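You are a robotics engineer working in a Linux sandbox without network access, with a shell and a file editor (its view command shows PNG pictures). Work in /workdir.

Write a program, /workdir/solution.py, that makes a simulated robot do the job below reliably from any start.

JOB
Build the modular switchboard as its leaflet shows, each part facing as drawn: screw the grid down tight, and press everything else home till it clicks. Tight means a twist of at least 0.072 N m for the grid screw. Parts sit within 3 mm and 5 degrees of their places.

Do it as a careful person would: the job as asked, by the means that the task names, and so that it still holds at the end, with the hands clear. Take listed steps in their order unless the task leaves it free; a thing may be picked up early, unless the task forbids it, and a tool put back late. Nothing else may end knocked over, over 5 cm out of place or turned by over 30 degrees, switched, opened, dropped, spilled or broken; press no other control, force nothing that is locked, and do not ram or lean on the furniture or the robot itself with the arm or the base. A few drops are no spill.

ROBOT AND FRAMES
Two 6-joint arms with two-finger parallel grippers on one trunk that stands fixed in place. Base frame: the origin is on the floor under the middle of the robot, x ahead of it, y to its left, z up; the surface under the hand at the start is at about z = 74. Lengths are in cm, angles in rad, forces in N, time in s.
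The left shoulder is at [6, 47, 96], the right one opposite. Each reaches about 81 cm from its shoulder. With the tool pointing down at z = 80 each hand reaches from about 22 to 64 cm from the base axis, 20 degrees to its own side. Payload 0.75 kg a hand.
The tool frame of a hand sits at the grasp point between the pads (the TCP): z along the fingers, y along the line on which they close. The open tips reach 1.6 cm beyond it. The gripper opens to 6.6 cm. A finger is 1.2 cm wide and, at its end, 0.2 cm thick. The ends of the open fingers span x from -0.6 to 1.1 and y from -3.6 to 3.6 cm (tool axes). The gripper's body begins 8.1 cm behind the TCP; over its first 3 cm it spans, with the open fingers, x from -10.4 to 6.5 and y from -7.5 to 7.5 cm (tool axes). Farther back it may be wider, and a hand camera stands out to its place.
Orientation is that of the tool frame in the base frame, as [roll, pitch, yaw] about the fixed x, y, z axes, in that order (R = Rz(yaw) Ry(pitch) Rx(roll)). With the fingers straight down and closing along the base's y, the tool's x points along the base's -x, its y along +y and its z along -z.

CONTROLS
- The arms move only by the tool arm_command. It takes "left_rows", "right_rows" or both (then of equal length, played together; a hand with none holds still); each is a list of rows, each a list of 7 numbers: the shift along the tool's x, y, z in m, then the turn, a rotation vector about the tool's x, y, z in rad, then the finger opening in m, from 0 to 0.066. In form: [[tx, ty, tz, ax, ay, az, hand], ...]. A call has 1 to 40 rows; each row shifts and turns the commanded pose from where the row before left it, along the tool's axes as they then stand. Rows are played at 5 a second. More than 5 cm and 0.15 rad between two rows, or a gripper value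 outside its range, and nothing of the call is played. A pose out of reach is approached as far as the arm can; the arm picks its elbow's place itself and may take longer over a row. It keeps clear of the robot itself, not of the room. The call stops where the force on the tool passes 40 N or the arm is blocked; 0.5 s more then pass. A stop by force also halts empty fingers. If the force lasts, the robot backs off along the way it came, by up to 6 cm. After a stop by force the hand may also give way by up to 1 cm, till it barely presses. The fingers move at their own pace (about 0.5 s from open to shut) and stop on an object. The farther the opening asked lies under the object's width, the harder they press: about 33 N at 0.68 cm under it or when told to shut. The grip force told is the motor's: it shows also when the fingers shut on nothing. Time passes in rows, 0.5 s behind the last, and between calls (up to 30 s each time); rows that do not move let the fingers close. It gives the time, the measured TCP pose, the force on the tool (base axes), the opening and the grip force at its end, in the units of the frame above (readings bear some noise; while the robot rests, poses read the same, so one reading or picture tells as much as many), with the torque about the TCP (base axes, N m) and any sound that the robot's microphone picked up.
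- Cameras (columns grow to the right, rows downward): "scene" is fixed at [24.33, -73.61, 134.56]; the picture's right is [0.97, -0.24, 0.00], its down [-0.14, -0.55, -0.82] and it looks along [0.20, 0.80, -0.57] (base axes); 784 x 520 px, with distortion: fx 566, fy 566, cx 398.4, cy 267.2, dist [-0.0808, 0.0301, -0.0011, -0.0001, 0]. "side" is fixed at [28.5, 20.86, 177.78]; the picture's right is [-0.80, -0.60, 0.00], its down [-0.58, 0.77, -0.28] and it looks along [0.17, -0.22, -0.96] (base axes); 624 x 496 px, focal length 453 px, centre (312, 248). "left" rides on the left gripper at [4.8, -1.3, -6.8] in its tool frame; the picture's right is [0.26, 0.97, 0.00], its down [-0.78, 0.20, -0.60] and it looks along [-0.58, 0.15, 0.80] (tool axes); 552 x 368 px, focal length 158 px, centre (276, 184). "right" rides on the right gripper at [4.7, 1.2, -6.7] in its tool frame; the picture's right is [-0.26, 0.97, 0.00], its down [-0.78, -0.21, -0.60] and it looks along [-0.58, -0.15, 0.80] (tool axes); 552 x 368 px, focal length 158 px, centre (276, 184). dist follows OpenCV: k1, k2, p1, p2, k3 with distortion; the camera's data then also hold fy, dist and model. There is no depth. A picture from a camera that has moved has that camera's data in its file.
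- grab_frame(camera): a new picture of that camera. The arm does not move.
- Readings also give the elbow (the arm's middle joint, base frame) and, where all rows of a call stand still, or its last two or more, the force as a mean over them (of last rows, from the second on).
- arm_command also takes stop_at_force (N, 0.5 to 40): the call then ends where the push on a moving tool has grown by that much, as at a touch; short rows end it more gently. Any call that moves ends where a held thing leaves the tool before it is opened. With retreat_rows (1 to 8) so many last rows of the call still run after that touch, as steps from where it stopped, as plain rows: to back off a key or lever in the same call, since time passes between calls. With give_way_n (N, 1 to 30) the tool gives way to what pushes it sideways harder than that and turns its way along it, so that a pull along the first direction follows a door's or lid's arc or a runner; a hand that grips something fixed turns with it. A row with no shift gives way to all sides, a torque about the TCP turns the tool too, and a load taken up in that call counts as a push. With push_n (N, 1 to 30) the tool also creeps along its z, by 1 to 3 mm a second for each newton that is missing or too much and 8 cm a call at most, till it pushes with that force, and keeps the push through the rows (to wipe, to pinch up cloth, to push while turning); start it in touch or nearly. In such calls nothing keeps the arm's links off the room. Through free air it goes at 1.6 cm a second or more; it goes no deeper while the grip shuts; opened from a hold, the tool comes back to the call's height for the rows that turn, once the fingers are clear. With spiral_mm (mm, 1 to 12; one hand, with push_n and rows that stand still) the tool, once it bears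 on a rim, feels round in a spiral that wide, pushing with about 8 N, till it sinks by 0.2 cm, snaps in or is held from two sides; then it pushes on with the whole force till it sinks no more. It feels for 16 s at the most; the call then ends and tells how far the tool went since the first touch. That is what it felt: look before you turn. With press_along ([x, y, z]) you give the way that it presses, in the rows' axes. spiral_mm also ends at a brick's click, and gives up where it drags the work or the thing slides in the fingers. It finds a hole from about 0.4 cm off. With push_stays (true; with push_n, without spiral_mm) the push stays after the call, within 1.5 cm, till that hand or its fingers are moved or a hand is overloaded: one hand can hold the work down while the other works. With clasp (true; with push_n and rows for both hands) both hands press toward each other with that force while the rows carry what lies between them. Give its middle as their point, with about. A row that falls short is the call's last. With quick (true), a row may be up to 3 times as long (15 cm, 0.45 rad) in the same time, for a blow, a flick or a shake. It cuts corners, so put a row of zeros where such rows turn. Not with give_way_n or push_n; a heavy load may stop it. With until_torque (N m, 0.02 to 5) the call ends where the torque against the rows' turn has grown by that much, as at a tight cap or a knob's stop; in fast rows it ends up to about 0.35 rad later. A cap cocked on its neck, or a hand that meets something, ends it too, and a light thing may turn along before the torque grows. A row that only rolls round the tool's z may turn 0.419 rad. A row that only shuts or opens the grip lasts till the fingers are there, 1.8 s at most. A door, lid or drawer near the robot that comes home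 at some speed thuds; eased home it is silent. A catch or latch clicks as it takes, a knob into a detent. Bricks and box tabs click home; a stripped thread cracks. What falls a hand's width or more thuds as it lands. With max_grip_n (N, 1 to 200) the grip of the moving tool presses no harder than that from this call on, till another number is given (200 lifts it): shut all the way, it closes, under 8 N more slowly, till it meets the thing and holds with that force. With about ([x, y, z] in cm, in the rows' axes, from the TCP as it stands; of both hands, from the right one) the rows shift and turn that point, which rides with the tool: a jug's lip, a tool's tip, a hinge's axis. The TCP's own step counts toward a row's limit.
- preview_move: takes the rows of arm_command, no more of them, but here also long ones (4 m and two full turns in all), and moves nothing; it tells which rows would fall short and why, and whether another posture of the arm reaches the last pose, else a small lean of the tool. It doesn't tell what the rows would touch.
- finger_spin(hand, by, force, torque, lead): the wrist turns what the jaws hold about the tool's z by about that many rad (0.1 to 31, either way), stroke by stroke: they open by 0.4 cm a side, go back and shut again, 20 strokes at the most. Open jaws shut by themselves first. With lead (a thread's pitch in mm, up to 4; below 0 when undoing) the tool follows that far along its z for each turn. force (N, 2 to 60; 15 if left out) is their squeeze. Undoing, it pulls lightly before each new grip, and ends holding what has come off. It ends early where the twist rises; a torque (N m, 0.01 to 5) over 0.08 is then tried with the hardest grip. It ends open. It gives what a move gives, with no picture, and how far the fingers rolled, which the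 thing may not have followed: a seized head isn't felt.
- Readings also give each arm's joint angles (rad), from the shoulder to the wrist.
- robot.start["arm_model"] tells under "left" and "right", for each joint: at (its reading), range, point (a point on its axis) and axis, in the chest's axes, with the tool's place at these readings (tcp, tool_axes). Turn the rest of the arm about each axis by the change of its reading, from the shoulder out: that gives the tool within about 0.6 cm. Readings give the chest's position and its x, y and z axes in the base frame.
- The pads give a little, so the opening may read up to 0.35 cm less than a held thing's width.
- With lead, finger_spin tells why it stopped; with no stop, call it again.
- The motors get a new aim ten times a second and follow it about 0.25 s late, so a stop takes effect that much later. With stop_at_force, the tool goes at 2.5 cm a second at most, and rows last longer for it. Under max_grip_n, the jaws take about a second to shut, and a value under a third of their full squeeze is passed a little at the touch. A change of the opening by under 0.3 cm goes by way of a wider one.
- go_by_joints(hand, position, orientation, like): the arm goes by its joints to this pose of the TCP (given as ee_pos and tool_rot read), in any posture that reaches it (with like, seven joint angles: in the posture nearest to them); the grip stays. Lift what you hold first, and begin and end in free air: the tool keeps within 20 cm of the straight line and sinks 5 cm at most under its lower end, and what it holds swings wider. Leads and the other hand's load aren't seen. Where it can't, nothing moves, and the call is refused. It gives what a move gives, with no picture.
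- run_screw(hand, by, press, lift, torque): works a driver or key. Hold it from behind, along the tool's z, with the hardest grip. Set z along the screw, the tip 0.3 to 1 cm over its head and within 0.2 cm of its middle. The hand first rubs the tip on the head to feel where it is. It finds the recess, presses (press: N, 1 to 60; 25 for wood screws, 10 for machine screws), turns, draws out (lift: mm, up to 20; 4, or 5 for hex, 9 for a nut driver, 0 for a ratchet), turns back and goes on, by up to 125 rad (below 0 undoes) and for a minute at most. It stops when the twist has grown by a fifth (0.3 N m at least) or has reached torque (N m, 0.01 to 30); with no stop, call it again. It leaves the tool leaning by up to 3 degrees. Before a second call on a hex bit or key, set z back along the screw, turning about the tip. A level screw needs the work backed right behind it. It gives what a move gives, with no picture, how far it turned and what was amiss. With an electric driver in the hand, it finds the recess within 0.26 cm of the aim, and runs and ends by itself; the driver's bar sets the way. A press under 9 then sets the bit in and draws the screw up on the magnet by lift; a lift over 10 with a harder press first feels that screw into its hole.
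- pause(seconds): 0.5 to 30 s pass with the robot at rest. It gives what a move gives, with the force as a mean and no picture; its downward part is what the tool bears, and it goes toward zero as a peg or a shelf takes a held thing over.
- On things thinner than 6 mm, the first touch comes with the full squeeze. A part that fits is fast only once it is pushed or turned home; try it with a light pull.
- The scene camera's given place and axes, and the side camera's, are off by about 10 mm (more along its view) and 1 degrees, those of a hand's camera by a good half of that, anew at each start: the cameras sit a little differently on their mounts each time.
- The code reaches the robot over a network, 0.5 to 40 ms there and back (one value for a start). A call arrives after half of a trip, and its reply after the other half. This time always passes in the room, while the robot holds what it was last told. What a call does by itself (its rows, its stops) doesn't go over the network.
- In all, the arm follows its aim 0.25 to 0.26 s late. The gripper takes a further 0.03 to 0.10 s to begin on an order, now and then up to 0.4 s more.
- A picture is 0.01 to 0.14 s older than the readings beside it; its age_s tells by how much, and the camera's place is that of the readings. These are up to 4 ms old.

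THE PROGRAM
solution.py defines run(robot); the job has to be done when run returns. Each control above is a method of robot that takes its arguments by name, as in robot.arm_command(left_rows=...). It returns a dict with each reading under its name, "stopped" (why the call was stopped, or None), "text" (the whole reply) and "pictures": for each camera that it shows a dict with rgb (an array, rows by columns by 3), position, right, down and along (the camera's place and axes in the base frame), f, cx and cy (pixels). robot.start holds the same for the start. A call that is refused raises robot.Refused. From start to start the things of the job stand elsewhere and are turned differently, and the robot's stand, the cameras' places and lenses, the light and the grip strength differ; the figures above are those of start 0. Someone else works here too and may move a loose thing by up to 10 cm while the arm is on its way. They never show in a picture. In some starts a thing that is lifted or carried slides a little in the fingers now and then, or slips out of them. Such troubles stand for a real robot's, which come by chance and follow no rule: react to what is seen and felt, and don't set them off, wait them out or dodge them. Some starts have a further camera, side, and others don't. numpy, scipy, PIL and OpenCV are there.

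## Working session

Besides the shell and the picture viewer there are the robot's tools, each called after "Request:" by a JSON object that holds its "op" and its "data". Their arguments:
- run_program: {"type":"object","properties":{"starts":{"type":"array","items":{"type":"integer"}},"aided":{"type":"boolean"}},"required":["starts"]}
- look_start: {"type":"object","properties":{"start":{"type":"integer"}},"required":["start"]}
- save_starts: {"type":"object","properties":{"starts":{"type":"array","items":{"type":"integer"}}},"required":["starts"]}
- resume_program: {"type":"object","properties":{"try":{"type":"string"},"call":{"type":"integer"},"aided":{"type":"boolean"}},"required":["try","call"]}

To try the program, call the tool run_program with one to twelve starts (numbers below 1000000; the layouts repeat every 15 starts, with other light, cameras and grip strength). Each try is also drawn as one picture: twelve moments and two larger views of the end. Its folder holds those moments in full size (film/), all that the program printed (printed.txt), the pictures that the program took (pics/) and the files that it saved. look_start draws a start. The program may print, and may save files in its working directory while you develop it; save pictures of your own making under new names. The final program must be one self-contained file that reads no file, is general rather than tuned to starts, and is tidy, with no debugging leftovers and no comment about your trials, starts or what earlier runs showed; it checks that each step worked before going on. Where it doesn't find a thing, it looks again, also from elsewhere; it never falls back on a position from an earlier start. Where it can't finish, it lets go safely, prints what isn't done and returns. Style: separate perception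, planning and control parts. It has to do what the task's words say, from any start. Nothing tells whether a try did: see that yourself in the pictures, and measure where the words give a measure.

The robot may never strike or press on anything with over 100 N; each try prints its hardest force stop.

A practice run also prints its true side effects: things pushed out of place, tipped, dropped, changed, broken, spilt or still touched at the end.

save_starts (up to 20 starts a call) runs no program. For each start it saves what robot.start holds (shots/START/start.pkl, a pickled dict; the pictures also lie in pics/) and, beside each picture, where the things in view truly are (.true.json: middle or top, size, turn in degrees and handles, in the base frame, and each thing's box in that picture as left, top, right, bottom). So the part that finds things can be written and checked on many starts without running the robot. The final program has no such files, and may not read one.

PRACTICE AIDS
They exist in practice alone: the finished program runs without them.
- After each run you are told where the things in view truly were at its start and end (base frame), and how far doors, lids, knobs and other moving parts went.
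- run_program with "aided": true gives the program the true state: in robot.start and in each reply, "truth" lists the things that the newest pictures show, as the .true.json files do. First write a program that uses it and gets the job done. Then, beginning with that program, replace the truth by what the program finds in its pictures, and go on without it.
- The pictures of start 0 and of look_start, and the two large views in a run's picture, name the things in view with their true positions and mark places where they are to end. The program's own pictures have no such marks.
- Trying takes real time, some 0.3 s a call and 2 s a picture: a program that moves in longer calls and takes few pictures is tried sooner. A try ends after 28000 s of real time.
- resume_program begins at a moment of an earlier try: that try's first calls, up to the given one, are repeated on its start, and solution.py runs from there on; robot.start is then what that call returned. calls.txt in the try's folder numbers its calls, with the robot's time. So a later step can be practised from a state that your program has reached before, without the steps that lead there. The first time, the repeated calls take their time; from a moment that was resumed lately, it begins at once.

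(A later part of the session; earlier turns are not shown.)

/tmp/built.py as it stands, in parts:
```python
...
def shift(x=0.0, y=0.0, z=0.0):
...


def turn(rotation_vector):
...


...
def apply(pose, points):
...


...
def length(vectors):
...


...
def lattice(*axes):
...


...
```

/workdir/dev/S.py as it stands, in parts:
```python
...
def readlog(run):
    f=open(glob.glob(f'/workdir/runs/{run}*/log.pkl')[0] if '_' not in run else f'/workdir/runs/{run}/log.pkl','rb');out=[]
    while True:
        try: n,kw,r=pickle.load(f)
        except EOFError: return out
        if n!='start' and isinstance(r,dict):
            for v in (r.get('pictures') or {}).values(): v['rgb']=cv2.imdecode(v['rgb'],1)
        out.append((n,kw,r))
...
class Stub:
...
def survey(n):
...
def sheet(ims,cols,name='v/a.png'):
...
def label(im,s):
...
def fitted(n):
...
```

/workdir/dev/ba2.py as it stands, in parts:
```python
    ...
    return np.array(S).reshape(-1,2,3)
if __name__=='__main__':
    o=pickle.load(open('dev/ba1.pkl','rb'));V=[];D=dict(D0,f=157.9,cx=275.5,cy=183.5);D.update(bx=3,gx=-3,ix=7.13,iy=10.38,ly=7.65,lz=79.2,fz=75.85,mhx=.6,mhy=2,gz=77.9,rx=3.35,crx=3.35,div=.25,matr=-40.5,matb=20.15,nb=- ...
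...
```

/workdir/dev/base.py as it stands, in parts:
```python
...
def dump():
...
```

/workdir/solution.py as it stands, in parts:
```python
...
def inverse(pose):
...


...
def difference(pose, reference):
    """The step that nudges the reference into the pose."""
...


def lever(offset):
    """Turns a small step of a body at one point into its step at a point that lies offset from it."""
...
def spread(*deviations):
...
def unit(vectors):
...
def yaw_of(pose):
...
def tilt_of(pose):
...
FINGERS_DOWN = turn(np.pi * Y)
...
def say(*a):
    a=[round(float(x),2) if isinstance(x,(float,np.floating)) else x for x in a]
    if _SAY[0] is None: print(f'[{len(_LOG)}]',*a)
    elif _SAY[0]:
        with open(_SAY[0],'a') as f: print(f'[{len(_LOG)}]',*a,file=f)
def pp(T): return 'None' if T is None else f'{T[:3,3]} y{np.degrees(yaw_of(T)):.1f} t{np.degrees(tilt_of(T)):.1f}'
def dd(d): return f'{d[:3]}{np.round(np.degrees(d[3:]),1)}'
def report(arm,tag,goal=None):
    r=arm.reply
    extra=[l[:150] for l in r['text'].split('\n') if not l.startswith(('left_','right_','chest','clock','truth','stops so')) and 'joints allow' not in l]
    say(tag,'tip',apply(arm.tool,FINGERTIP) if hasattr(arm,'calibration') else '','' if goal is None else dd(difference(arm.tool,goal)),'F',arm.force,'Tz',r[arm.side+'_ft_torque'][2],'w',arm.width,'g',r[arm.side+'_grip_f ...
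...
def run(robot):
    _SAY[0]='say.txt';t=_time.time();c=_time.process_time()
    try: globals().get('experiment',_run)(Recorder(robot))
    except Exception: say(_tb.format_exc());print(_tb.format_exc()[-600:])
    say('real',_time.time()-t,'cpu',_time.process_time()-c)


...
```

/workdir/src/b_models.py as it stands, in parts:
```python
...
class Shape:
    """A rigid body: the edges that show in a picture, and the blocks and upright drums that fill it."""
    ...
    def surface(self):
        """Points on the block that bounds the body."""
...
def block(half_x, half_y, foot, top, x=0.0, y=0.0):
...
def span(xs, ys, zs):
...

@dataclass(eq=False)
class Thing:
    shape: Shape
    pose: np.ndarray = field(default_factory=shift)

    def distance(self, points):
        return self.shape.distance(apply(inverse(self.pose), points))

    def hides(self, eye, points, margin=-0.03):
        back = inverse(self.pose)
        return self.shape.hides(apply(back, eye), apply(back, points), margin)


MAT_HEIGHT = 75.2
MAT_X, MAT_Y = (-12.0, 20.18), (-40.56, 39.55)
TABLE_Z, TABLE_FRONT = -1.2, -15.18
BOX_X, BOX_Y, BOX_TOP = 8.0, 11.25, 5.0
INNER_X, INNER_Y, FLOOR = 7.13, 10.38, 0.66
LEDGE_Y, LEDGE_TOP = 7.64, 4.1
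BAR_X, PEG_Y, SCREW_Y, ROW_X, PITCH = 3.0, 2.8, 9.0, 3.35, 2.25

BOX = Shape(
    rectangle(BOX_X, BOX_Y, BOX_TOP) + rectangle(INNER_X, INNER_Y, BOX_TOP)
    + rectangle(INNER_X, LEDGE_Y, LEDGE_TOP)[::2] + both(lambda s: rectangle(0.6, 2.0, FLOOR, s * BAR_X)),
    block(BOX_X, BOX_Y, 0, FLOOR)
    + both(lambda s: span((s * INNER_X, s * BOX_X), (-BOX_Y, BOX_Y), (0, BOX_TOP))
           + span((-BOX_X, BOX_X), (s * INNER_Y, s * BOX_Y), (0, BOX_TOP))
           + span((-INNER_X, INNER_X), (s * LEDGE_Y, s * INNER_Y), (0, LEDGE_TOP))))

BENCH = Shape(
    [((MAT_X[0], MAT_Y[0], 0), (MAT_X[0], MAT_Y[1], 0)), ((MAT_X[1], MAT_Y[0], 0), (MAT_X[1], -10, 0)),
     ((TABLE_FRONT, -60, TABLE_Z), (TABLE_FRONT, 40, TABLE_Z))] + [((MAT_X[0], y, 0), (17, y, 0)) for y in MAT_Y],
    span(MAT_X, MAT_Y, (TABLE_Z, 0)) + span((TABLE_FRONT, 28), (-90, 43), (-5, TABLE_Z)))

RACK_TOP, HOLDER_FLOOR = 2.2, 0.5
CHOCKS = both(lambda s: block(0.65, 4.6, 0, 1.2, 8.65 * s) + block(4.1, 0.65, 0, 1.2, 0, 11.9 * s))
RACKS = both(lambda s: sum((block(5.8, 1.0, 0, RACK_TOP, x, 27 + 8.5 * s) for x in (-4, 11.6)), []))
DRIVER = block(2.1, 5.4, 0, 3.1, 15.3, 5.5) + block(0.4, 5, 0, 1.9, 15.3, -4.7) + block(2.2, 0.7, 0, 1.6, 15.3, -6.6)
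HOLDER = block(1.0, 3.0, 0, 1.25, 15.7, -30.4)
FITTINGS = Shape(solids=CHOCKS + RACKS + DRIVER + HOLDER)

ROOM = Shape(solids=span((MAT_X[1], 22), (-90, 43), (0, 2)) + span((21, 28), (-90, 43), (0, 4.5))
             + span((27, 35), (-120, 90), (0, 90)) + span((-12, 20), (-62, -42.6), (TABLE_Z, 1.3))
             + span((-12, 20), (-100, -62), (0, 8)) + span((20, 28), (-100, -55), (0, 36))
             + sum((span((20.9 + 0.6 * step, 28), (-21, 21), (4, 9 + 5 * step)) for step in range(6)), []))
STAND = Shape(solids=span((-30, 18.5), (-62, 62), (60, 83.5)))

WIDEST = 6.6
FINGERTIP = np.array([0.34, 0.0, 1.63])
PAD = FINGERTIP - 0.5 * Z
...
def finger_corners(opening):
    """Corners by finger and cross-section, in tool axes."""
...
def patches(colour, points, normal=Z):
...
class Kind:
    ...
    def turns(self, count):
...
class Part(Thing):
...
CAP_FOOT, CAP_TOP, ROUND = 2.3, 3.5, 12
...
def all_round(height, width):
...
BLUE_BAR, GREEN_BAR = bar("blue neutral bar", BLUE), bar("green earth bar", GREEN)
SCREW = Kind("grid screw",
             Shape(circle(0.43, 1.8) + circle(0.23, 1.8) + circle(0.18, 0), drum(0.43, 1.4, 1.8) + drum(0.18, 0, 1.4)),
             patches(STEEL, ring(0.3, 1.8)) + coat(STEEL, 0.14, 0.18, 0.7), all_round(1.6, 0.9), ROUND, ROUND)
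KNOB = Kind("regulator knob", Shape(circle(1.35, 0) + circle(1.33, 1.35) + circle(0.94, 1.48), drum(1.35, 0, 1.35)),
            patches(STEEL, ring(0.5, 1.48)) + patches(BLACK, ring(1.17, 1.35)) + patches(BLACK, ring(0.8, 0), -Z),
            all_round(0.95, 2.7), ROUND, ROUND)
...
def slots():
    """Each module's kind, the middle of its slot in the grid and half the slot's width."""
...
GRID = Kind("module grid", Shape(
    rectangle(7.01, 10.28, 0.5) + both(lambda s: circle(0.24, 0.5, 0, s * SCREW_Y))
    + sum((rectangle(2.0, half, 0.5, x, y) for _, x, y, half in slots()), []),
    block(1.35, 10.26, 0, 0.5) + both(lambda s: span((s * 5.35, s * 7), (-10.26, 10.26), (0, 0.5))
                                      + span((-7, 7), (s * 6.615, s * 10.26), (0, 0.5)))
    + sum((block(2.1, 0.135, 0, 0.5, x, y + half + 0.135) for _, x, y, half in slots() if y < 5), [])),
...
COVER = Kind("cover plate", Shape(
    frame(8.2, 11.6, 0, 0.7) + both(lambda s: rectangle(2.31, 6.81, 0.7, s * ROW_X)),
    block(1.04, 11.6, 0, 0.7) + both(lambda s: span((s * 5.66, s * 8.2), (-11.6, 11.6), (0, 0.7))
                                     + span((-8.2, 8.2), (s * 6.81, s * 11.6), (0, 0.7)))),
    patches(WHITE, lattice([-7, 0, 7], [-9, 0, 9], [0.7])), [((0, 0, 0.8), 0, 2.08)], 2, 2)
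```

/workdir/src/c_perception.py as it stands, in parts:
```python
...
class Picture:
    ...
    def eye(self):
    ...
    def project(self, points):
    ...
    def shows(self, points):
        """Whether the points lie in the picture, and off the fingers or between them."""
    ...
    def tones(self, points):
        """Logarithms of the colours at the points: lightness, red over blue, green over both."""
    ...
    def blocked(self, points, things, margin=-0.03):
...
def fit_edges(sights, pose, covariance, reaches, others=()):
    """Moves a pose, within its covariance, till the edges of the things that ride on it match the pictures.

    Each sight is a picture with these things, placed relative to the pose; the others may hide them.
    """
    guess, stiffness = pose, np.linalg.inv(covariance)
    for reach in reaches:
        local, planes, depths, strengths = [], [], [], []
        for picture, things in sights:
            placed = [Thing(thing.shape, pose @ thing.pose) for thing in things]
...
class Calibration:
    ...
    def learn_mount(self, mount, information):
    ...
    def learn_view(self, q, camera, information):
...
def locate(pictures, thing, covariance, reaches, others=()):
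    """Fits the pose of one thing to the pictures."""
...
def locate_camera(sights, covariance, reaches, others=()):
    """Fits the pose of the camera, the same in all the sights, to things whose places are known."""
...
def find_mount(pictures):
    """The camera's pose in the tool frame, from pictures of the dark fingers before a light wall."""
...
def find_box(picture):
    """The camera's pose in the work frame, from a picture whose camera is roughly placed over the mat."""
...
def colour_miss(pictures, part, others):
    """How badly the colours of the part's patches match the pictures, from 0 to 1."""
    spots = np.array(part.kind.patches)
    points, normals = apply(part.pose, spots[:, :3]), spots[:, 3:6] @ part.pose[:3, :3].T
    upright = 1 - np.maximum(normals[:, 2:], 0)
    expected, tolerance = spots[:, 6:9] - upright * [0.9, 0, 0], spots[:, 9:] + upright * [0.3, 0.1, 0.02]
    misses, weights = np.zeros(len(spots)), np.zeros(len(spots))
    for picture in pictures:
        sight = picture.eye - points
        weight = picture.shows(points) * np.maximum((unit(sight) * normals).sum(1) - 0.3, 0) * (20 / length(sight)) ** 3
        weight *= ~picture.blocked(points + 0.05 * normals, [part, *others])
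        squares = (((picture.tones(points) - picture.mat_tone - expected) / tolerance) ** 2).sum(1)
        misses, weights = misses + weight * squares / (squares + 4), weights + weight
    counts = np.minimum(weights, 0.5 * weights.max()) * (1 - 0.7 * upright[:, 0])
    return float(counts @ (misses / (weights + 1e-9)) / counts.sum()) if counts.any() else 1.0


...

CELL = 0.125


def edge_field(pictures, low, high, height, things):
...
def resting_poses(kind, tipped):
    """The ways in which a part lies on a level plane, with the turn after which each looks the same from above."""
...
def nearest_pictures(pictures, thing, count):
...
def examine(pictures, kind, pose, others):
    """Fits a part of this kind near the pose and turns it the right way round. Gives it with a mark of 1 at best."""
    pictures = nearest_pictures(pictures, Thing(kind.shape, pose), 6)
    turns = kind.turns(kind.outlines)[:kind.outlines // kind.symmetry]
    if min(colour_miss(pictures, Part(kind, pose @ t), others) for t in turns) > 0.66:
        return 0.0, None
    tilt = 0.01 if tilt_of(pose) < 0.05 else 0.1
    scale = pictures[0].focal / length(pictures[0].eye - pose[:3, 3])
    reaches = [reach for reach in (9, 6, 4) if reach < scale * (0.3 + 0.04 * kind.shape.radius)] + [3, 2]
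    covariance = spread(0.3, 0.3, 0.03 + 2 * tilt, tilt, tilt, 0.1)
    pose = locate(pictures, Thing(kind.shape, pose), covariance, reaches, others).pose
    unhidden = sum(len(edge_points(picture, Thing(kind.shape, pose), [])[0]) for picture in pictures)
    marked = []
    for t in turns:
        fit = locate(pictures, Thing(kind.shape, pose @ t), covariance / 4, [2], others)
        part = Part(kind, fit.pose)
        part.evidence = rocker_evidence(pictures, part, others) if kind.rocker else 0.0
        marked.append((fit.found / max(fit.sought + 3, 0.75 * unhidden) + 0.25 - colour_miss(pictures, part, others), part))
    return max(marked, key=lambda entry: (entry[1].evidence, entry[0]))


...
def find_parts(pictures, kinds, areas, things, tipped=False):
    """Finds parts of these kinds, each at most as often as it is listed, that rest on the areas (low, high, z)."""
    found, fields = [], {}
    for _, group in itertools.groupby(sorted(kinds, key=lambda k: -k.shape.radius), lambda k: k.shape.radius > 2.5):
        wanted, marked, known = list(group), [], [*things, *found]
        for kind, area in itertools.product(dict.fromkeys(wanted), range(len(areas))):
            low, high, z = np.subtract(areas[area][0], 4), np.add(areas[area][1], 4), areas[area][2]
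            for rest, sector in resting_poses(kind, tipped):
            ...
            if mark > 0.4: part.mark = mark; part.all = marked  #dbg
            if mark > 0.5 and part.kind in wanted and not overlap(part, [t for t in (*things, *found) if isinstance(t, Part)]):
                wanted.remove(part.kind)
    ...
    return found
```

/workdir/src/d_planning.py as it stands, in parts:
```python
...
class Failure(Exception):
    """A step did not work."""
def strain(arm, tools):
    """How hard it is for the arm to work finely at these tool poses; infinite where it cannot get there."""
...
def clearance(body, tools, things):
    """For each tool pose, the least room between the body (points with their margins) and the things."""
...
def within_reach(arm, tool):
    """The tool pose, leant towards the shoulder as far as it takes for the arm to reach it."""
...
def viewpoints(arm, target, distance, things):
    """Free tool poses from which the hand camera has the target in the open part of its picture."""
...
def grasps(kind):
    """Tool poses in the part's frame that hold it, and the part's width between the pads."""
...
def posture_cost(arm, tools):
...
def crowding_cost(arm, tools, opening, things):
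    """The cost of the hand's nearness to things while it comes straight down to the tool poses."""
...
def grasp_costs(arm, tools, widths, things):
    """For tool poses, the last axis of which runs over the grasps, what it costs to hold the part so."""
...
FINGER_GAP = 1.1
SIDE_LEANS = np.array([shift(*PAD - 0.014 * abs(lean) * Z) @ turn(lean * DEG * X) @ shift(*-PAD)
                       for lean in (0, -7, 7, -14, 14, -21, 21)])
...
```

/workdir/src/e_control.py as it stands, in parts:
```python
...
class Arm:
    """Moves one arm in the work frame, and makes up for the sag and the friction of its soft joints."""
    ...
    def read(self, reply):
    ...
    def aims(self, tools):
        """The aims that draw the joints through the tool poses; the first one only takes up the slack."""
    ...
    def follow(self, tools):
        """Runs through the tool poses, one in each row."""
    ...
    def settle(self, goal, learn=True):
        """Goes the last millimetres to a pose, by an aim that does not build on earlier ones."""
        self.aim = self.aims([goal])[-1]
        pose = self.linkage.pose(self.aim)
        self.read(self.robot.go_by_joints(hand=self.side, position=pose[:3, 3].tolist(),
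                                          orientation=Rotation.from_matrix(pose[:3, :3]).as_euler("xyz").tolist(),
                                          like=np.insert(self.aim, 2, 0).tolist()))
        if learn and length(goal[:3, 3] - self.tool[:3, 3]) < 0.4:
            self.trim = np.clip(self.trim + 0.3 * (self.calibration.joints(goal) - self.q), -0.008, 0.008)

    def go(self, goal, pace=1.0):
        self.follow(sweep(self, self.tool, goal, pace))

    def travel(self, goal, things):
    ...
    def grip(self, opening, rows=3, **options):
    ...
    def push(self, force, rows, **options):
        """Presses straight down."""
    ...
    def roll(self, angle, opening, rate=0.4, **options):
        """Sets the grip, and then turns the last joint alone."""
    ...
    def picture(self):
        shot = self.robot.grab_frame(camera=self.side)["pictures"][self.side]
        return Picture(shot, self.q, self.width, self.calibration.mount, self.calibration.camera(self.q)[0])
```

```bash
cd /workdir && ls runs/019_start1 runs/020_start1; for r in 019 020; do cat runs/${r}_start1/say.txt runs/${r}_start1/printed.txt 2>/dev/null | grep -v -E ' look |14.7 -12.8|screw z' | sed 's/the commanded pose is now the measured one//' | cut -c1-200 | tail -22; done; python3 -m dev.calls 020 1-14 | cut -c1-110
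```

```text
runs/019_start1:
calls.txt
film
film.png
log.pkl
pics
printed.txt
say.txt
solution.py

runs/020_start1:
calls.txt
film
film.png
log.pkl
pics
printed.txt
say.txt
solution.py
[46]  in hand [ 0.16 -0.04  1.47] box [ 0.12 -0.11  0.01] y-0.3 t0.1 w 0.78 g 32.9
[46]    truth grid screw [ 0.  -9.1  4.1] foot/top [3.2 5. ] yaw -22.0 tilt 0
[47] [0.08, -0.21, 0.04]
[49]  in hand [0.23 0.02 1.47] box [ 0.08 -0.06  0.04] y-0.3 t0.1 w 1.67 g 0.0
[53] GRIP in hand [ 0.19 -0.05  1.65] box [ 0.1  -0.05  0.01] y-0.3 t0.1 w 0.73 g 33.8
[54] turn 0.2 [0.1, -0.11, -0.03] q6 2.90 tip [ 0.1  -8.75  4.93]  F [1.2 1.6 2.9] T [-0.1, 0.13, 0.0] w 0.78 g 33.0 []
[55]  in hand [-0.01 -0.03  1.56] box [ 0.16 -0.1  -0.  ] y-0.3 t0.1 w 0.78 g 33.0
[55]    truth grid screw [ 0.  -9.1  4.1] foot/top [3.2 5. ] yaw -22.0 tilt 0
[56] [-0.1, 0.14, 0.01]
[58]  in hand [-0.04 -0.09  1.55] box [ 0.11 -0.05  0.01] y-0.2 t0.1 w 1.67 g 0.0
[63] GRIP in hand [ 0.11 -0.06  1.38] box [ 0.12 -0.05  0.03] y-0.2 t0.1 w 0.78 g 33.3
[64] turn 0.3 [-0.12, 0.07, 0.0] q6 2.88 tip [ 0.04 -8.88  4.75]  F [-1.  -0.9  0.3] T [0.09, -0.09, 0.07] w 0.78 g 33.5 []
[65]  in hand [ 0.13 -0.03  1.38] box [ 0.14 -0.11  0.01] y-0.2 t0.1 w 0.78 g 33.5
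[65]    truth grid screw [ 0.  -9.1  4.1] foot/top [3.2 5. ] yaw -45.0 tilt 0
[66] [0.07, -0.12, 0.03]
[68]  in hand [ 0.67 -0.18  1.37] box [ 0.11 -0.05  0.03] y-0.2 t0.1 w 1.67 g 0.0
[74] GRIP in hand [-0.02 -0.06  1.62] box [ 0.14 -0.06  0.02] y0.0 t0.1 w 0.73 g 33.2
[75] turn 0.5 [0.05, -0.03, -0.04] q6 2.90 tip [ 0.24 -8.67  4.9 ]  F [0.5 1.1 1.1] T [-0.08, 0.09, 0.07] w 0.73 g 32.7 []
[76]  in hand [-0.24 -0.17  1.65] box [ 0.   -0.21 -0.08] y-0.1 t0.0 w 0.73 g 32.7
[76]    truth grid screw [ 0.1 -9.1  4.1] foot/top [3.2 5. ] yaw -44.0 tilt 0
[77] [-0.01, -0.02, 0.01]
[77] real 185.6 cpu 0.95
[47]  in hand [ 0.1  -0.08  1.5 ] w 1.46 g 0.1 yaw -114.0 lead6 13.68
[54] GRIP in hand [ 0.3  -0.03  1.43] w 0.76 g 32.8 yaw -114.0 lead6 17.36
[56] turn rate 0.05 T 0.12 0.02 -0.06 q6 1.64 stopped in row 17 (right hand): the torque grew by the amount asked;  None in hand [ 0.33 -0.02  1.39] w 0.76 g 33.4 yaw -144.0 lead6 1.38
[58]  in hand [ 0.02 -0.08  1.5 ] w 1.46 g 0.0 yaw -143.0 lead6 -2.29
[65] GRIP in hand [ 0.21 -0.04  1.44] w 0.76 g 32.8 yaw -143.0 lead6 2.4
[67] turn rate 0.15 T 0.1 -0.02 -0.03 q6 1.47 stopped in row 7 (right hand): the torque grew by the amount asked;  None in hand [ 0.36 -0.03  1.44] w 0.73 g 33.0 yaw -143.0 lead6 0.1
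[69]  in hand [0.22 0.11 1.57] w 1.54 g 0.1 yaw -143.0 lead6 4.44
[76] GRIP in hand [ 0.23 -0.04  1.52] w 0.76 g 32.4 yaw -143.0 lead6 10.13
[78] turn rate 0.15 T 0.13 0.04 -0.03 q6 2.55 stopped in row 15 (right hand): the torque grew by the amount asked;  None in hand [ 0.76 -0.03  1.45] w 0.76 g 32.8 yaw -157.0 lead6 2.51
[80]  in hand [-0.42  0.28  1.57] w 1.54 g 0.1 yaw -157.0 lead6 2.95
[87] GRIP in hand [ 0.05 -0.05  1.52] w 0.76 g 33.0 yaw -156.0 lead6 15.63
[89] turn rate 0.4 T 0.13 0.06 -0.14 q6 2.43 stopped in row 7 (right hand): the torque grew by the amount asked;  None in hand [ 0.48 -0.03  1.47] w 0.73 g 32.7 yaw -156.0 lead6 1.53
[91]  in hand [-0.11  0.27  1.5 ] w 1.51 g 0.0 yaw -156.0 lead6 7.8
[98] GRIP in hand [ 0.16 -0.05  1.44] w 0.76 g 33.0 yaw -156.0 lead6 20.22
[100] turn rate 0.4 T 0.16 -0.01 -0.1 q6 1.99 stopped in row 6 (right hand): the torque grew by the amount asked;  None in hand [ 0.59 -0.11  1.36] w 0.78 g 33.2 yaw -156.0 lead6 -1.23
[102]  in hand [0.2  0.26 1.44] w 1.49 g 0.2 yaw -156.0 lead6 9.24
[109] GRIP in hand [ 0.28 -0.04  1.4 ] w 0.73 g 33.4 yaw -156.0 lead6 16.96
[111] turn rate 0.4 T 0.2 0.04 0.06 q6 2.79 None None in hand [ 0.17 -0.18  1.58] w 0.76 g 32.6 yaw -156.0 lead6 25.95
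[113]  in hand [-0.72 -0.87  1.45] w 1.46 g 0.2 yaw -156.0 lead6 6.56
[120] GRIP in hand [-0.64 -0.04  1.41] w 0.0 g 23.3 yaw 31.0 lead6 7.22
[122] turn rate 0.4 T 0.3 0.05 -0.01 q6 2.73 None None in hand [-0.19  0.26  1.38] w 0.0 g 23.4 yaw 31.0 lead6 18.44
[122] real 236.86 cpu 1.5
1 1 [0 0 0] {'seconds': 0.5} [40.09, -6.72, 81.45] [ 0.87  0.77  1.21 -0.    1.16  2.61] [2.8, 3.3, 1.5] 0.81 
2 7 [0. 0. 0.] {} [40.06, -6.7, 81.45] [0.87 0.77 1.21 0.   1.16 1.  ] [0.3, -0.2, -0.5] 1.51 []
4 1 [-0.15 -0.11  0.14] {} [40.11, -6.82, 81.45] [0.87 0.77 1.21 0.   1.16 1.  ] [-1.2, -1.9, 0.9] 1.51 []
5 1 [-0.12 -0.04  0.14] {} [40.24, -6.9, 81.45] [0.86 0.77 1.21 0.   1.16 0.99] [-3.8, -4.9, 0.5] 1.51 []
6 1 [-0.02  0.    0.14] {} [40.27, -6.86, 81.44] [0.86 0.77 1.21 0.   1.16 0.99] [-5.6, -6.5, 2.9] 1.51 []
7 1 [-0.   -0.03  0.13] {} [40.29, -6.85, 81.43] [0.86 0.77 1.2  0.   1.16 0.99] [-5.8, -6.9, 4.5] 1.51 []
8 1 [ 0.01 -0.04  0.13] {} [40.3, -6.83, 81.41] [0.86 0.77 1.2  0.   1.16 0.99] [-2.6, -2.7, 6.8] 1.46 []
9 5 [0. 0. 0.] {'max_grip_n': 200} [40.35, -6.84, 81.41] [0.86 0.77 1.2  0.   1.16 0.99] [-3.4, -2.4, 7.5] 0.7
11 39 [0. 0. 0.] {'until_torque': 0.04} [40.36, -6.89, 81.42] [0.86 0.77 1.2  0.   1.16 1.3 ] [-1.1, -1.1, -0.
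13 3 [0. 0. 0.] {} [40.37, -6.84, 81.46] [0.86 0.77 1.2  0.   1.16 0.99] [2.0, 3.0, 0.2] 1.49 []
```

```bash
cd /workdir && grep -h 'first touch' runs/00[6-9]*/*.txt runs/01[0-3]*/*.txt | grep -v '^[0-9]' | cut -c1-330 | head -8; cat > dev/t3.py <<'E'
from dev.S import *
ims=[]
P=survey(21)[0]+survey(27)[0]+survey(17)[0]
for c,lo,hi in (((3,2.8),.3,2.8),((-3,-2.8),.3,2.8),((15.7,-30.4),-.2,2.3),((-8.65,0),-.2,2.3)):
    a=lattice(np.linspace(hi,lo,300),np.linspace(-1.25,1.25,300));L=[]
    for p in P:
        e=p.eye-[*c,1];g=apply(shift(*c)@turn((np.arctan2(e[1],e[0])-np.pi/2)*Z),np.c_[a[:,1],0*a[:,0],a[:,0]])
        if abs(c[0])>5:
            g=np.c_[0*a[:,0]+c[0]-(1 if c[0]>0 else .6),a[:,1]+c[1],a[:,0]]
            if e[0]>-5: continue
        if length(e)<30 and e[2]/length(e)<.9 and p.shows(g[::999]).all() and not p.blocked(g[:60000:999],[Thing(BOX)]).any(): L.append(cv2.remap(p.raw,p.project(g).reshape(300,300,2).astype(np.float32),None,cv2.INTER_CUBIC))
    im=np.mean(L,0).astype(np.uint8)
    for z in (0,.5,1,1.5,2): cv2.drawMarker(im,(100,int((hi-z)*120)),(0,255,255),0,9 if z%1==0 else 4)
    ims.append(label(im,len(L)))
sheet(ims,4)
E
python3 -m dev.t3
```

```text
[61] spiral tip [ 2.11 -1.03  1.64] [-1.11 -1.32  0.31][ 0.5 -0.8  1. ] F [ 8.1 12.3  8.3] T [-0.18, -0.07, 0.05] w 1.67 g 33.0 ['right hand out of reach, approached as far as the arm can: row 2 (row 2: joint 2 at its end (1 is at the shoulder); short by 0.0 cm and 0.0 rad)', 'the right tool went since the first touch: [-0.3, -0
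```

View /workdir/v/a.png

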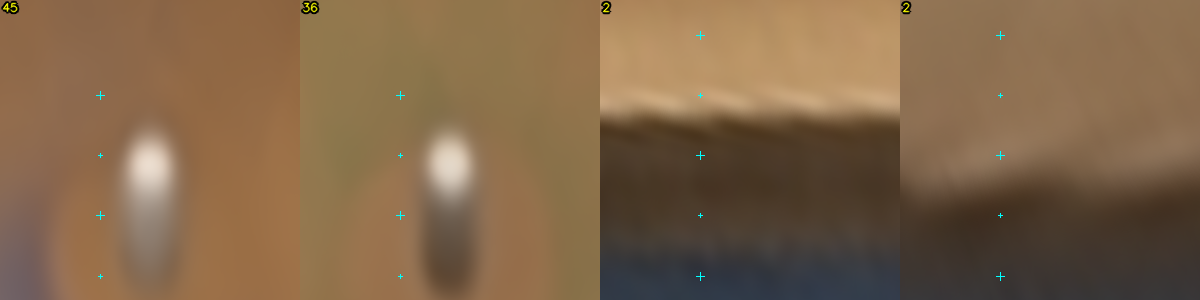

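```bash
cd /workdir && python3 - <<'E'
s=open('src/b_models.py').read()
s=s.replace("block(0.65, 4.6, 0, 1.2, 8.65 * s) + block(4.1, 0.65, 0, 1.2, 0, 11.9 * s)","block(0.65, 4.6, 0, 0.9, 8.65 * s) + block(4.1, 0.65, 0, 0.9, 0, 11.9 * s)").replace("0, 1.25, 15.7","0, 1.3, 15.7").replace("all_round(1.6, 0.9)","all_round(1.7, 0.9)")
s=s.replace("STAND = Shape(","CLUTTER = Shape(solids=span((TABLE_FRONT, MAT_X[1]), (-42, 42), (0, 4.5)))  # where any loose part may stand\nSTAND = Shape(")
s+='''

@dataclass(eq=False)
class Seat:
    """The place of one part in the switchboard."""
    kind: Kind
    pose: np.ndarray
    entry: float  # how high over its seat the part meets the rim that guides it
    release: float  # how high over its seat the fingers may let it go
    force: float  # what it takes to make it click, in N; zero where nothing clicks
    part: Part = None
    done: bool = False


GRID_TOP, MODULE_FOOT, SCREW_FOOT = 4.6, 2.4, 3.2


def leaflet():
    """The seats in the order of the leaflet's steps."""
    face = MODULE_FOOT + CAP_TOP
    return [Seat(BLUE_BAR, shift(BAR_X, 0, FLOOR), 0.8, 0.1, 10),
            Seat(GREEN_BAR, shift(-BAR_X, 0, FLOOR), 0.8, 0.1, 10),
            Seat(GRID, shift(z=LEDGE_TOP), BOX_TOP - LEDGE_TOP, 0, 0),
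            *(Seat(SCREW, shift(0, y, SCREW_FOOT), GRID_TOP - SCREW_FOOT, 0.45, 0) for y in (-SCREW_Y, SCREW_Y)),
            *(Seat(kind, shift(x, y, MODULE_FOOT), GRID_TOP - MODULE_FOOT, 0.15, 7) for kind, x, y, _ in slots()),
            Seat(COVER, shift(z=BOX_TOP), face - BOX_TOP, 0.55, 10),
            Seat(KNOB, shift(ROW_X, -2 * PITCH, face), 1.0, 0.2, 7)]
'''
open('src/b_models.py','w').write(s)

s=open('src/c_perception.py').read()
s=s.replace('''        squares = (((picture.tones(points) - picture.mat_tone - expected) / tolerance) ** 2).sum(1)
''','''        errors = picture.tones(points) - picture.mat_tone - expected
        hand_shadow = np.interp(length(sight).mean(), [9, 18], [0.9, 0.1])
        errors[:, 0] -= np.clip(weight @ errors[:, 0] / (weight.sum() + 1e-9), -hand_shadow, 0.1)
        squares = ((errors / tolerance) ** 2).sum(1)
''')
s=s.replace("if mark > 0.5 and part.kind in wanted","if mark > SURE and part.kind in wanted").replace("CELL = 0.125\n","CELL = 0.125\nSURE = 0.7  # the mark from which on a part counts as seen\n")
s=s.replace('''    pictures = nearest_pictures(pictures, Thing(kind.shape, pose), 6)
''','''    pictures = nearest_pictures(pictures, Thing(kind.shape, pose), 6)
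''')
s+='''

def locate_held(picture, part):
    """Fits the pose, in the tool's frame, of the part between the fingers, which may have slid or swung there."""
    tool = picture.tool
    axes = np.kron(np.eye(2), tool[:3, :3]) @ lever(part.pose[:3, 3] - PAD)
    covariance = axes @ spread(0.2, 0.04, 0.2, 0.02, 0.07, 0.02) @ axes.T
    swing = min(0.2, 1.0 / part.shape.radius)
    best = None
    for x, z, pitch in sorted(lattice([0, -0.5, 0.5], [0, 0.4], np.arange(-2, 3)), key=length):
        start = tool @ shift(*PAD + [x, 0, z]) @ turn(pitch * swing * Y) @ shift(*-PAD) @ part.pose
        fit = locate([picture], Thing(part.shape, start), covariance, (7, 4, 3, 2))
        if best is None or fit.share > best.share + 0.06 and fit.found > 0.9 * best.found:
            best = fit
        if best.share > 0.85:
            break
    return replace(best, pose=inverse(tool) @ best.pose)
'''
open('src/c_perception.py','w').write(s)

s=open('src/d_planning.py').read()
i=s.index('@dataclass\nclass Carry:')
s=s[:i]+'''@dataclass
class Carry:
    """One way to take a part and to put it somewhere else."""
    cost: float = np.inf
    arm: object = None
    take: np.ndarray = None  # the tool in the part's frame as the fingers close
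    held: np.ndarray = None  # the part in the tool's frame once they have closed
    width: float = 0.0
    goal: np.ndarray = None
    final: bool = True  # whether the goal is the part's seat, and not a place to change the grasp


def cheapest(carries):
    return min(carries, key=lambda carry: carry.cost, default=Carry())


def plan_direct(arms, kind, pose, goals, things):
    """The best way to move a part from its pose to one of the goals in a single grasp."""
    tools, widths = grasps(kind)
    carries = []
    for arm in arms:
        takes = grasp_costs(arm, pose @ tools @ SIDE_LEANS[:, None], widths, things)
        usable = np.flatnonzero(np.isfinite(takes.min(0)))
        for goal in goals if len(usable) else ():
            total = takes.min(0)[usable] + 1.5 * grasp_costs(arm, goal @ tools[usable], widths[usable], things)
            i = usable[total.argmin()]
            carries.append(Carry(total.min(), arm, tools[i] @ SIDE_LEANS[takes[:, i].argmin()], inverse(tools[i]),
                                 widths[i], goal))
    return cheapest(carries)


def free_places(kind, rests, things):
    """Poses on the mat, in these ways of resting, where the part has room all round."""
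    spots = [shift(*spot) for spot in lattice(np.arange(-10.6, 18, 1.5), np.arange(-38, 38, 1.5), [0])]
    yaws = kind.turns(1 if kind.symmetry == ROUND and len(rests) == 1 else 12)
    places = (np.array(spots)[:, None] @ np.array([yaw @ rest for yaw in yaws for rest in rests])).reshape(-1, 4, 4)
    points = kind.shape.surface()
    corners = points @ np.swapaxes(places[:, :3, :3], 1, 2) + places[:, None, :3, 3]
    places = places[((corners[..., 0] > MAT_X[0]) & (abs(corners[..., 1]) < MAT_Y[1])).all(1)]
    others = [thing for thing in things if thing.shape is not BENCH]
    for rise in (0, 1.5):
        places = places[clearance((points, 0), shift(z=rise) @ places, others) > 1.0]
    return places


def plan_relay(arms, kind, pose, goals, things):
    """The first of two carries that bring a part to one of the goals by way of a free place on the mat."""
    tools, widths = grasps(kind)
    places = free_places(kind, [shift()], things)

    def ease(ends):
        costs = np.full(len(places), np.inf)
        for arm in arms:
            there = np.min([grasp_costs(arm, end, widths, things) for end in ends], 0)
            usable = np.argsort(there)[:min(np.isfinite(there).sum(), 80)]
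            here = posture_cost(arm, places[:, None] @ tools[usable])
            costs = np.minimum(costs, (there[usable] + here).min(1, initial=np.inf))
        return costs

    rough = ease([pose @ tools @ lean for lean in SIDE_LEANS]) + ease([goal @ tools for goal in goals])
    best, tried = Carry(), 0
    while rough.min() < best.cost - 1 and tried < (10 if best.arm else 40):
        place, tried = places[rough.argmin()], tried + 1
        rough += 1.5 * (length(places[:, :3, 3] - place[:3, 3]) < 2) * (places[:, :3, 0] @ place[:3, 0] > 0.8)
        first = plan_direct(arms, kind, pose, [place], things)
        cost = first.cost + plan_direct(arms, kind, place, goals, things).cost
        if cost < best.cost:
            best = replace(first, cost=cost, final=False)
    return best


def plan_upend(arms, kind, pose, things):
    """A carry that lays an overturned part on its side, from where it can be stood up."""
    rests = [rest @ t for rest, _ in resting_poses(kind, True)[1:] for t in kind.turns(2)]
    places = free_places(kind, rests, things)
    tools, widths = grasps(kind)
    carries = []
    for arm in arms:
        there = grasp_costs(arm, pose @ tools, widths, things)
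        usable = np.isfinite(there)
        rough = (there[usable] + posture_cost(arm, places[:, None] @ tools[usable])).min(1, initial=np.inf)
        carries.append(plan_direct([arm], kind, pose, places[np.argsort(rough)[:200:10]], things))
    return replace(cheapest(carries), final=False)


def plan_carry(arms, parts, seat_pose, things):
    """Which of these like parts to take next for the seat, and how."""
    kind = parts[0].kind
    goals = [seat_pose @ t for t in kind.turns(kind.symmetry)]
    around = {part: [thing for thing in things if thing is not part] for part in parts}
    plans = {part: plan_direct(arms, kind, part.pose, goals, around[part]) for part in parts}
    for part in parts:
        if cheapest(plans.values()).cost > RELAY_COST + 4:
            relay = plan_relay(arms, kind, part.pose, goals, around[part])
            plans[part] = cheapest([plans[part], replace(relay, cost=relay.cost + RELAY_COST)])
    for part in parts:
        if np.isinf(cheapest(plans.values()).cost) and tilt_of(part.pose) > 2:
            plans[part] = plan_upend(arms, kind, part.pose, around[part])
    part = min(parts, key=lambda part: plans[part].cost)
    if np.isinf(plans[part].cost):
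        raise Failure(f"no hand can take the {kind.name} where it lies")
    return part, plans[part]


def plan_set_down(arm, things):
    """A free place near the hand where it can stand or lay down what it holds."""
    kind = arm.load.kind
    lying = [rest @ t for rest, _ in resting_poses(kind, True) for t in kind.turns(kind.outlines)]
    for rests in ([shift()], lying):
        places = free_places(kind, rests, things)
        tools = places @ inverse(arm.load.pose)
        costs = posture_cost(arm, tools) + 0.05 * length(tools[:, :3, 3] - arm.tool[:3, 3])
        near = np.argsort(costs)[:200]
        costs = costs[near] + crowding_cost(arm, tools[near], arm.width + FINGER_GAP, things)
        if np.isfinite(costs).any():
            return places[near[costs.argmin()]]
    raise Failure(f"there is no place to put the {kind.name} down")


STROKE = 5.2


def plan_turning(arms, point):
    """The arm that can best spin its upright tool over the point, and the tool's pose at the start of a stroke."""
    options = []
    for arm in arms:
        tool = shift(*point) @ FINGERS_DOWN @ shift(z=-FINGERTIP[2])
        tool = tool @ turn(-arm.linkage.sense * arm.calibration.joints(tool)[5] * Z)
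        options.append((strain(arm, tool), arm, tool @ turn(-STROKE / 2 * Z)))
    cost, arm, tool = min(options, key=lambda option: option[0])
    if np.isinf(cost):
        raise Failure("no hand can stand upright over the screw")
    return arm, tool
'''
open('src/d_planning.py','w').write(s)

s=open('src/e_control.py').read()
s=s.replace('''        self.aim = self.aims([goal])[-1]
        pose = self.linkage.pose(self.aim)
        self.read(self.robot.go_by_joints(hand=self.side, position=pose[:3, 3].tolist(),
                                          orientation=Rotation.from_matrix(pose[:3, :3]).as_euler("xyz").tolist(),
                                          like=np.insert(self.aim, 2, 0).tolist()))
        if learn''','''        aim = self.aims([goal])[-1]
        pose = self.linkage.pose(aim)
        try:
            self.read(self.robot.go_by_joints(hand=self.side, position=pose[:3, 3].tolist(),
                                              orientation=Rotation.from_matrix(pose[:3, :3]).as_euler("xyz").tolist(),
                                              like=np.insert(aim, 2, 0).tolist()))
            self.aim = self.q if self.stopped else aim
        except self.robot.Refused:
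            self.aim = self.q if self.aim is None else self.aim
            self.follow([goal])
        if learn''')
open('src/e_control.py','w').write(s)
E
cat > src/f_job.py <<'E'
class Workplace:
    """Knows the things on the bench, and moves the hand cameras to find them."""

    LOW_AREAS = [((MAT_X[0], MAT_Y[0]), (MAT_X[1], MAT_Y[1]), 0), ((TABLE_FRONT, -42), (MAT_X[0], 42), TABLE_Z),
                 ((15, -33), (16.5, -28), HOLDER_FLOOR)]
    RACK_AREAS = [((MAT_X[0], 14), (MAT_X[1], MAT_Y[1]), RACK_TOP)]

    def __init__(self, robot):
        self.sounds = []
        self.arms = [Arm(robot, side, self.sounds) for side in ("left", "right")]
        self.arm = None  # the one that is over the bench
        self.box, self.bench = Thing(BOX), Thing(BENCH)
        self.loose, self.built = [], []

    def parts(self, without=None):
        return [part for part in (*self.loose, *self.built) if part is not without]

    def things(self, without=None):
        stand = Thing(STAND, (self.arm or self.arms[0]).calibration.base)
        return [self.box, self.bench, Thing(FITTINGS), Thing(ROOM), stand, *self.parts(without)]

    def travel(self, goal):
        self.arm.travel(goal, [*self.things(), Thing(CLUTTER)])

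    def use(self, arm):
        """Makes this arm the working one; the other goes out of its way."""
        if self.arm not in (None, arm):
            self.travel(self.arm.rest)
        self.arm = arm
        return arm

    def look(self, learn=False):
        """A picture whose camera is placed by the box and the bench, as far as it shows them."""
        picture, calibration = self.arm.picture(), self.arm.calibration
        doubt = calibration.doubt(picture.joints)
        blur = picture.focal * np.sqrt(np.trace(doubt[:3, :3]) / picture.eye[2] ** 2 + np.trace(doubt[3:, 3:]))
        reaches = [reach for reach in (14, 9, 6, 4) if reach < 3 * blur] + [3, 2]
        fit = locate_camera([(picture, [self.box, self.bench])], doubt, reaches, self.parts())
        say('look', self.arm.side, blur, fit.found, fit.sought, dd(difference(fit.pose, picture.camera)))  #dbg
        if fit.found > 40 and fit.share > 0.6:
            picture.camera = fit.pose
            if learn:
                calibration.learn_view(picture.joints, fit.pose, fit.information)
        return picture

    def calibrate(self, arm):
        """Learns how the camera sits on the hand, where the box stands, and how the joints' readings err."""
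        calibration, outward = self.use(arm).calibration, np.sign(arm.linkage.shoulder[1])
        for y, pitch in ((38, 0.9), (30, 1.0), (44, 0.8)):
            arm.go(calibration.base @ shift(35, outward * y, 112) @ turn(-pitch * Y) @ FINGERS_DOWN)
            pictures = []
            for opening in (0.8, 3.5, WIDEST):
                arm.grip(opening, 4)
                pictures.append(arm.picture())
            fit = find_mount(pictures)
            say('mount', fit.found, fit.sought, dd(difference(fit.pose, calibration.given_mount)))  #dbg
            if fit.share > 0.8:
                break
        else:
            raise Failure("the camera does not show its fingers")
        calibration.learn_mount(fit.pose, fit.information)
        for x, y in ((38, 6), (35, -4), (40, 16), (33, 6)):
            arm.go(within_reach(arm, calibration.base @ shift(x, y, 99) @ turn(-outward * 0.3 * X) @ FINGERS_DOWN))
            picture = arm.picture()
            fit = find_box(picture)
            say('box', fit.found, fit.sought)  #dbg
            if fit.found > 120 and fit.share > 0.8:
                break
        else:
            raise Failure("the wall box is not to be seen")
        calibration.learn_view(picture.joints, fit.pose, fit.information)
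        for x, y, distance, step in ((0, 0, 24, 0.7), (0, 0, 22, 0.9), (0, 0, 20, 1.2), (0, 0, 18, 1.5), (0, 0, 17, 2),
                                     (-4, 10, 20, 2), (0, 0, 16, 2), (-5, 18, 20, 2), (0, 0, 16, 2), (0, 0, 16, 2)):
            tools = viewpoints(arm, [x, outward * y, BOX_TOP], distance, [*self.things(), Thing(CLUTTER)])[::3]
            joints = calibration.joints(tools)
            near = length(joints - arm.q) < step
            if near.any():
                self.travel(tools[near][np.argmax([np.linalg.det(calibration.doubt(q)) for q in joints[near]])])
                yield self.look(learn=True)

    def view(self, target, distance, learn=False, sight=None):
        """Takes a picture of the target, if either arm can: from above, or along the line of sight either way."""
        for arm in sorted(self.arms, key=lambda arm: arm is not self.arm):
            tools = viewpoints(arm, target, distance, [*self.things(), Thing(CLUTTER)])
            if len(tools):
                rays = unit(target - (tools @ arm.calibration.mount)[:, :3, 3])
                askew = length(tools[:, :2, 2]) if sight is None else 2 * abs(abs(rays @ sight) - 0.75)
                self.use(arm)
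                self.travel(tools[np.argmin(length(arm.calibration.joints(tools) - arm.q) + 4 * askew)])
                return [self.look(learn)]
        return []

    def survey(self, kinds):
        """Calibrates both arms and finds the parts."""
        for arm in self.arms:
            arm.go(shift(z=4) @ arm.tool)
            arm.go(arm.rest)
        pictures = []
        for arm, ys in zip(self.arms, ((8, 21, 33), (-3, -15, -25, -35))):
            pictures += list(self.calibrate(arm))[3:]
            for row, y in enumerate(ys):
                for x in ((-10, 2, 14) if y < -10 else (-8, 12))[::(-1) ** row]:
                    pictures += self.view([x, y, 2], 19, learn=True)
        self.discover(pictures, kinds)

    def discover(self, pictures, kinds, around=None, fallen=False):
        """Adds the parts of these kinds that the pictures show, anywhere or within 14 cm of a point."""
        for big in (True, False):
            areas = self.LOW_AREAS[:1] + self.RACK_AREAS if big else self.LOW_AREAS
            if fallen:
                tops = {round(apply(t.pose, t.shape.high)[2], 1) for t in self.parts() if t.shape.radius > 8}
                areas = areas + [((-12, -12), (20, 40), z) for z in tops]
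                areas += [((-BOX_X, -BOX_Y), (BOX_X, BOX_Y), z) for z in (FLOOR, LEDGE_TOP, BOX_TOP, MODULE_FOOT + CAP_TOP)]
            if around is not None:
                areas = [(np.maximum(low, around[:2] - 14), np.minimum(high, around[:2] + 14), z) for low, high, z in areas]
            areas = [area for area in areas if np.less(area[0], area[1]).all()]
            for tipped in (False, True)[:1 + (fallen and not big)]:
                wanted = [kind for kind in kinds if (kind.shape.radius > 8) == big]
                for part in find_parts(pictures, wanted, areas, [self.box, *self.parts()], tipped):
                    say('found', part.kind.name, pp(part.pose), part.mark, part.evidence)  #dbg
                    self.loose.append(part)
                    kinds = list(kinds)
                    kinds.remove(part.kind)

    def search(self, kind, missing, near):
        """Looks over the bench, first near the given point, till a part of this kind is found."""
        for distance, offset in ((17, 0), (14, 4), (21, -3)):
            targets = lattice(np.array([-10, 2, 13]) + offset / 2, np.arange(-36, 37, 9) + offset, [2])
            targets[:, 2] += 3 * (abs(targets[:, :2]) < [BOX_X, BOX_Y]).all(1)
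            pictures = []
            for count, target in enumerate(sorted(targets, key=lambda target: length(target[:2] - near[:2]))):
                self.arm.opening = WIDEST
                pictures += self.view(target, distance)
                if count and pictures:
                    self.discover(pictures, missing(), target, fallen=True)
                if any(part.kind is kind for part in self.loose):
                    return
        raise Failure(f"the {kind.name} is nowhere to be seen")

    def confirm(self, part, picture):
        """Updates a loose part from a close picture; forgets it if it is not there any more."""
        others = [self.box, *self.parts(part)]
        mark, seen = examine([picture], part.kind, part.pose, others)
        say('confirm', part.kind.name, mark, *([dd(difference(seen.pose, part.pose)), seen.evidence] if seen else []))  #dbg
        if mark < SURE:
            self.loose.remove(part)
            raise Failure(f"the {part.kind.name} is not where it was")
        if part.kind.rocker:
            seen.evidence += part.evidence * np.sign(seen.pose[:3, 0] @ part.pose[:3, 0])
            seen.pose = seen.pose @ turn(np.pi * (seen.evidence < 0) * Z)
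        part.pose, part.evidence = seen.pose, abs(seen.evidence)

    def sight_box(self, without=None):
        """A picture placed by the box and what is built into it, and the work frame as the arm has to take it."""
        picture, load = self.arm.picture(), self.arm.load
        expected, others = picture.camera, list(self.loose)
        if load:
            self.check_hold(picture)
        about_box = lever(picture.eye)
        doubt = self.arm.calibration.doubt(picture.joints) + about_box @ spread(0.15, 0.15, 0, 0, 0, 0.01) @ about_box.T
        things = [self.box, *(part for part in self.built if part is not without)]
        for reaches in ((7, 5, 3), (2, 2)):
            held = [Thing(load.shape, picture.tool @ load.pose)] if load else []
            fit = locate_camera([(picture, things)], doubt, reaches, others + held + [without] * (without is not None))
            picture.camera = fit.pose
        self.fit = fit  #dbg
        if fit.found < 40 or fit.share < 0.5:
            raise Failure("the box does not show clearly")
        return picture, expected @ inverse(picture.camera)

    def check_hold(self, picture):
        """Updates how the working hand holds its load."""
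        load = self.arm.load
        fit = locate_held(picture, load)
        self.hold = fit, difference(fit.pose, load.pose)  #dbg
        if self.arm.width < 0.25 or fit.share < 0.45:
            say('hold', self.arm.width, fit.found, fit.sought)  #dbg
            raise Failure(f"the {load.kind.name} does not sit in the fingers")
        load.pose = fit.pose


class Builder(Workplace):
    """Takes the parts, puts them into their seats and makes them fast."""

    def __init__(self, robot):
        super().__init__(robot)
        self.seats = leaflet()
        self.last_seen = np.array([0.0, -25.0])  # where to begin looking for a missing part

    @property
    def grid(self):
        return next((part for part in self.built if part.kind is GRID), None)

    def place_of(self, seat):
        """The seat's pose; all that comes after the grid follows the grid's play in the box."""
        if self.grid is None or seat.kind is GRID:
            return seat.pose
        return shift(*self.grid.pose[:2, 3]) @ turn(yaw_of(self.grid.pose) * Z) @ seat.pose

    def missing(self):
        kinds = [seat.kind for seat in self.seats if seat.part is None]
        for part in self.loose:
            kinds.remove(part.kind)
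        return kinds

    def sight_seat(self, seat):
        """The seat's pose as the working arm has to take it."""
        picture, frame = self.sight_box(seat.part)
        if seat.kind is SCREW:
            self.grid.pose = locate([picture], self.grid, spread(0.1, 0.1, *[1e-3] * 3, 0.01), (3, 2), [self.box]).pose
        return frame @ self.place_of(seat)

    def lift(self, height):
        self.arm.go(within_reach(self.arm, shift(z=height) @ self.arm.tool), 0.25)

    def take(self, part, carry):
        """Comes down over the part, looking at it on the way, and closes the fingers on it."""
        arm, planned = self.use(carry.arm), part.pose
        self.last_seen = planned[:2, 3]
        arm.opening = min(carry.width + 2 * FINGER_GAP, WIDEST)
        self.travel(within_reach(arm, shift(z=max(2.4, 5 - apply(planned @ carry.take, PAD)[2])) @ planned @ carry.take))
        arm.opening = min(carry.width + FINGER_GAP, WIDEST)
        for rise in (1.6, 0):
            self.confirm(part, arm.picture())
            if part.kind.symmetry == ROUND:
                part.pose = part.pose @ turn(yaw_of(inverse(part.pose) @ planned) * Z)
            change = difference(part.pose, planned)
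            if length(change[:3]) > 1 or length(change[3:]) > 0.3:
                raise Failure(f"the {part.kind.name} lies otherwise than it seemed")
            goal = within_reach(arm, shift(z=rise) @ part.pose @ carry.take)
            arm.go(goal, 0.2)
            arm.settle(goal)
        say('at', dd(difference(arm.tool, goal)), arm.force)  #dbg
        arm.grip(0, 5, max_grip_n=200)
        if not carry.width - 0.5 < arm.width < carry.width + 0.25:
            say('width', arm.width)  #dbg
            arm.grip(carry.width + FINGER_GAP)
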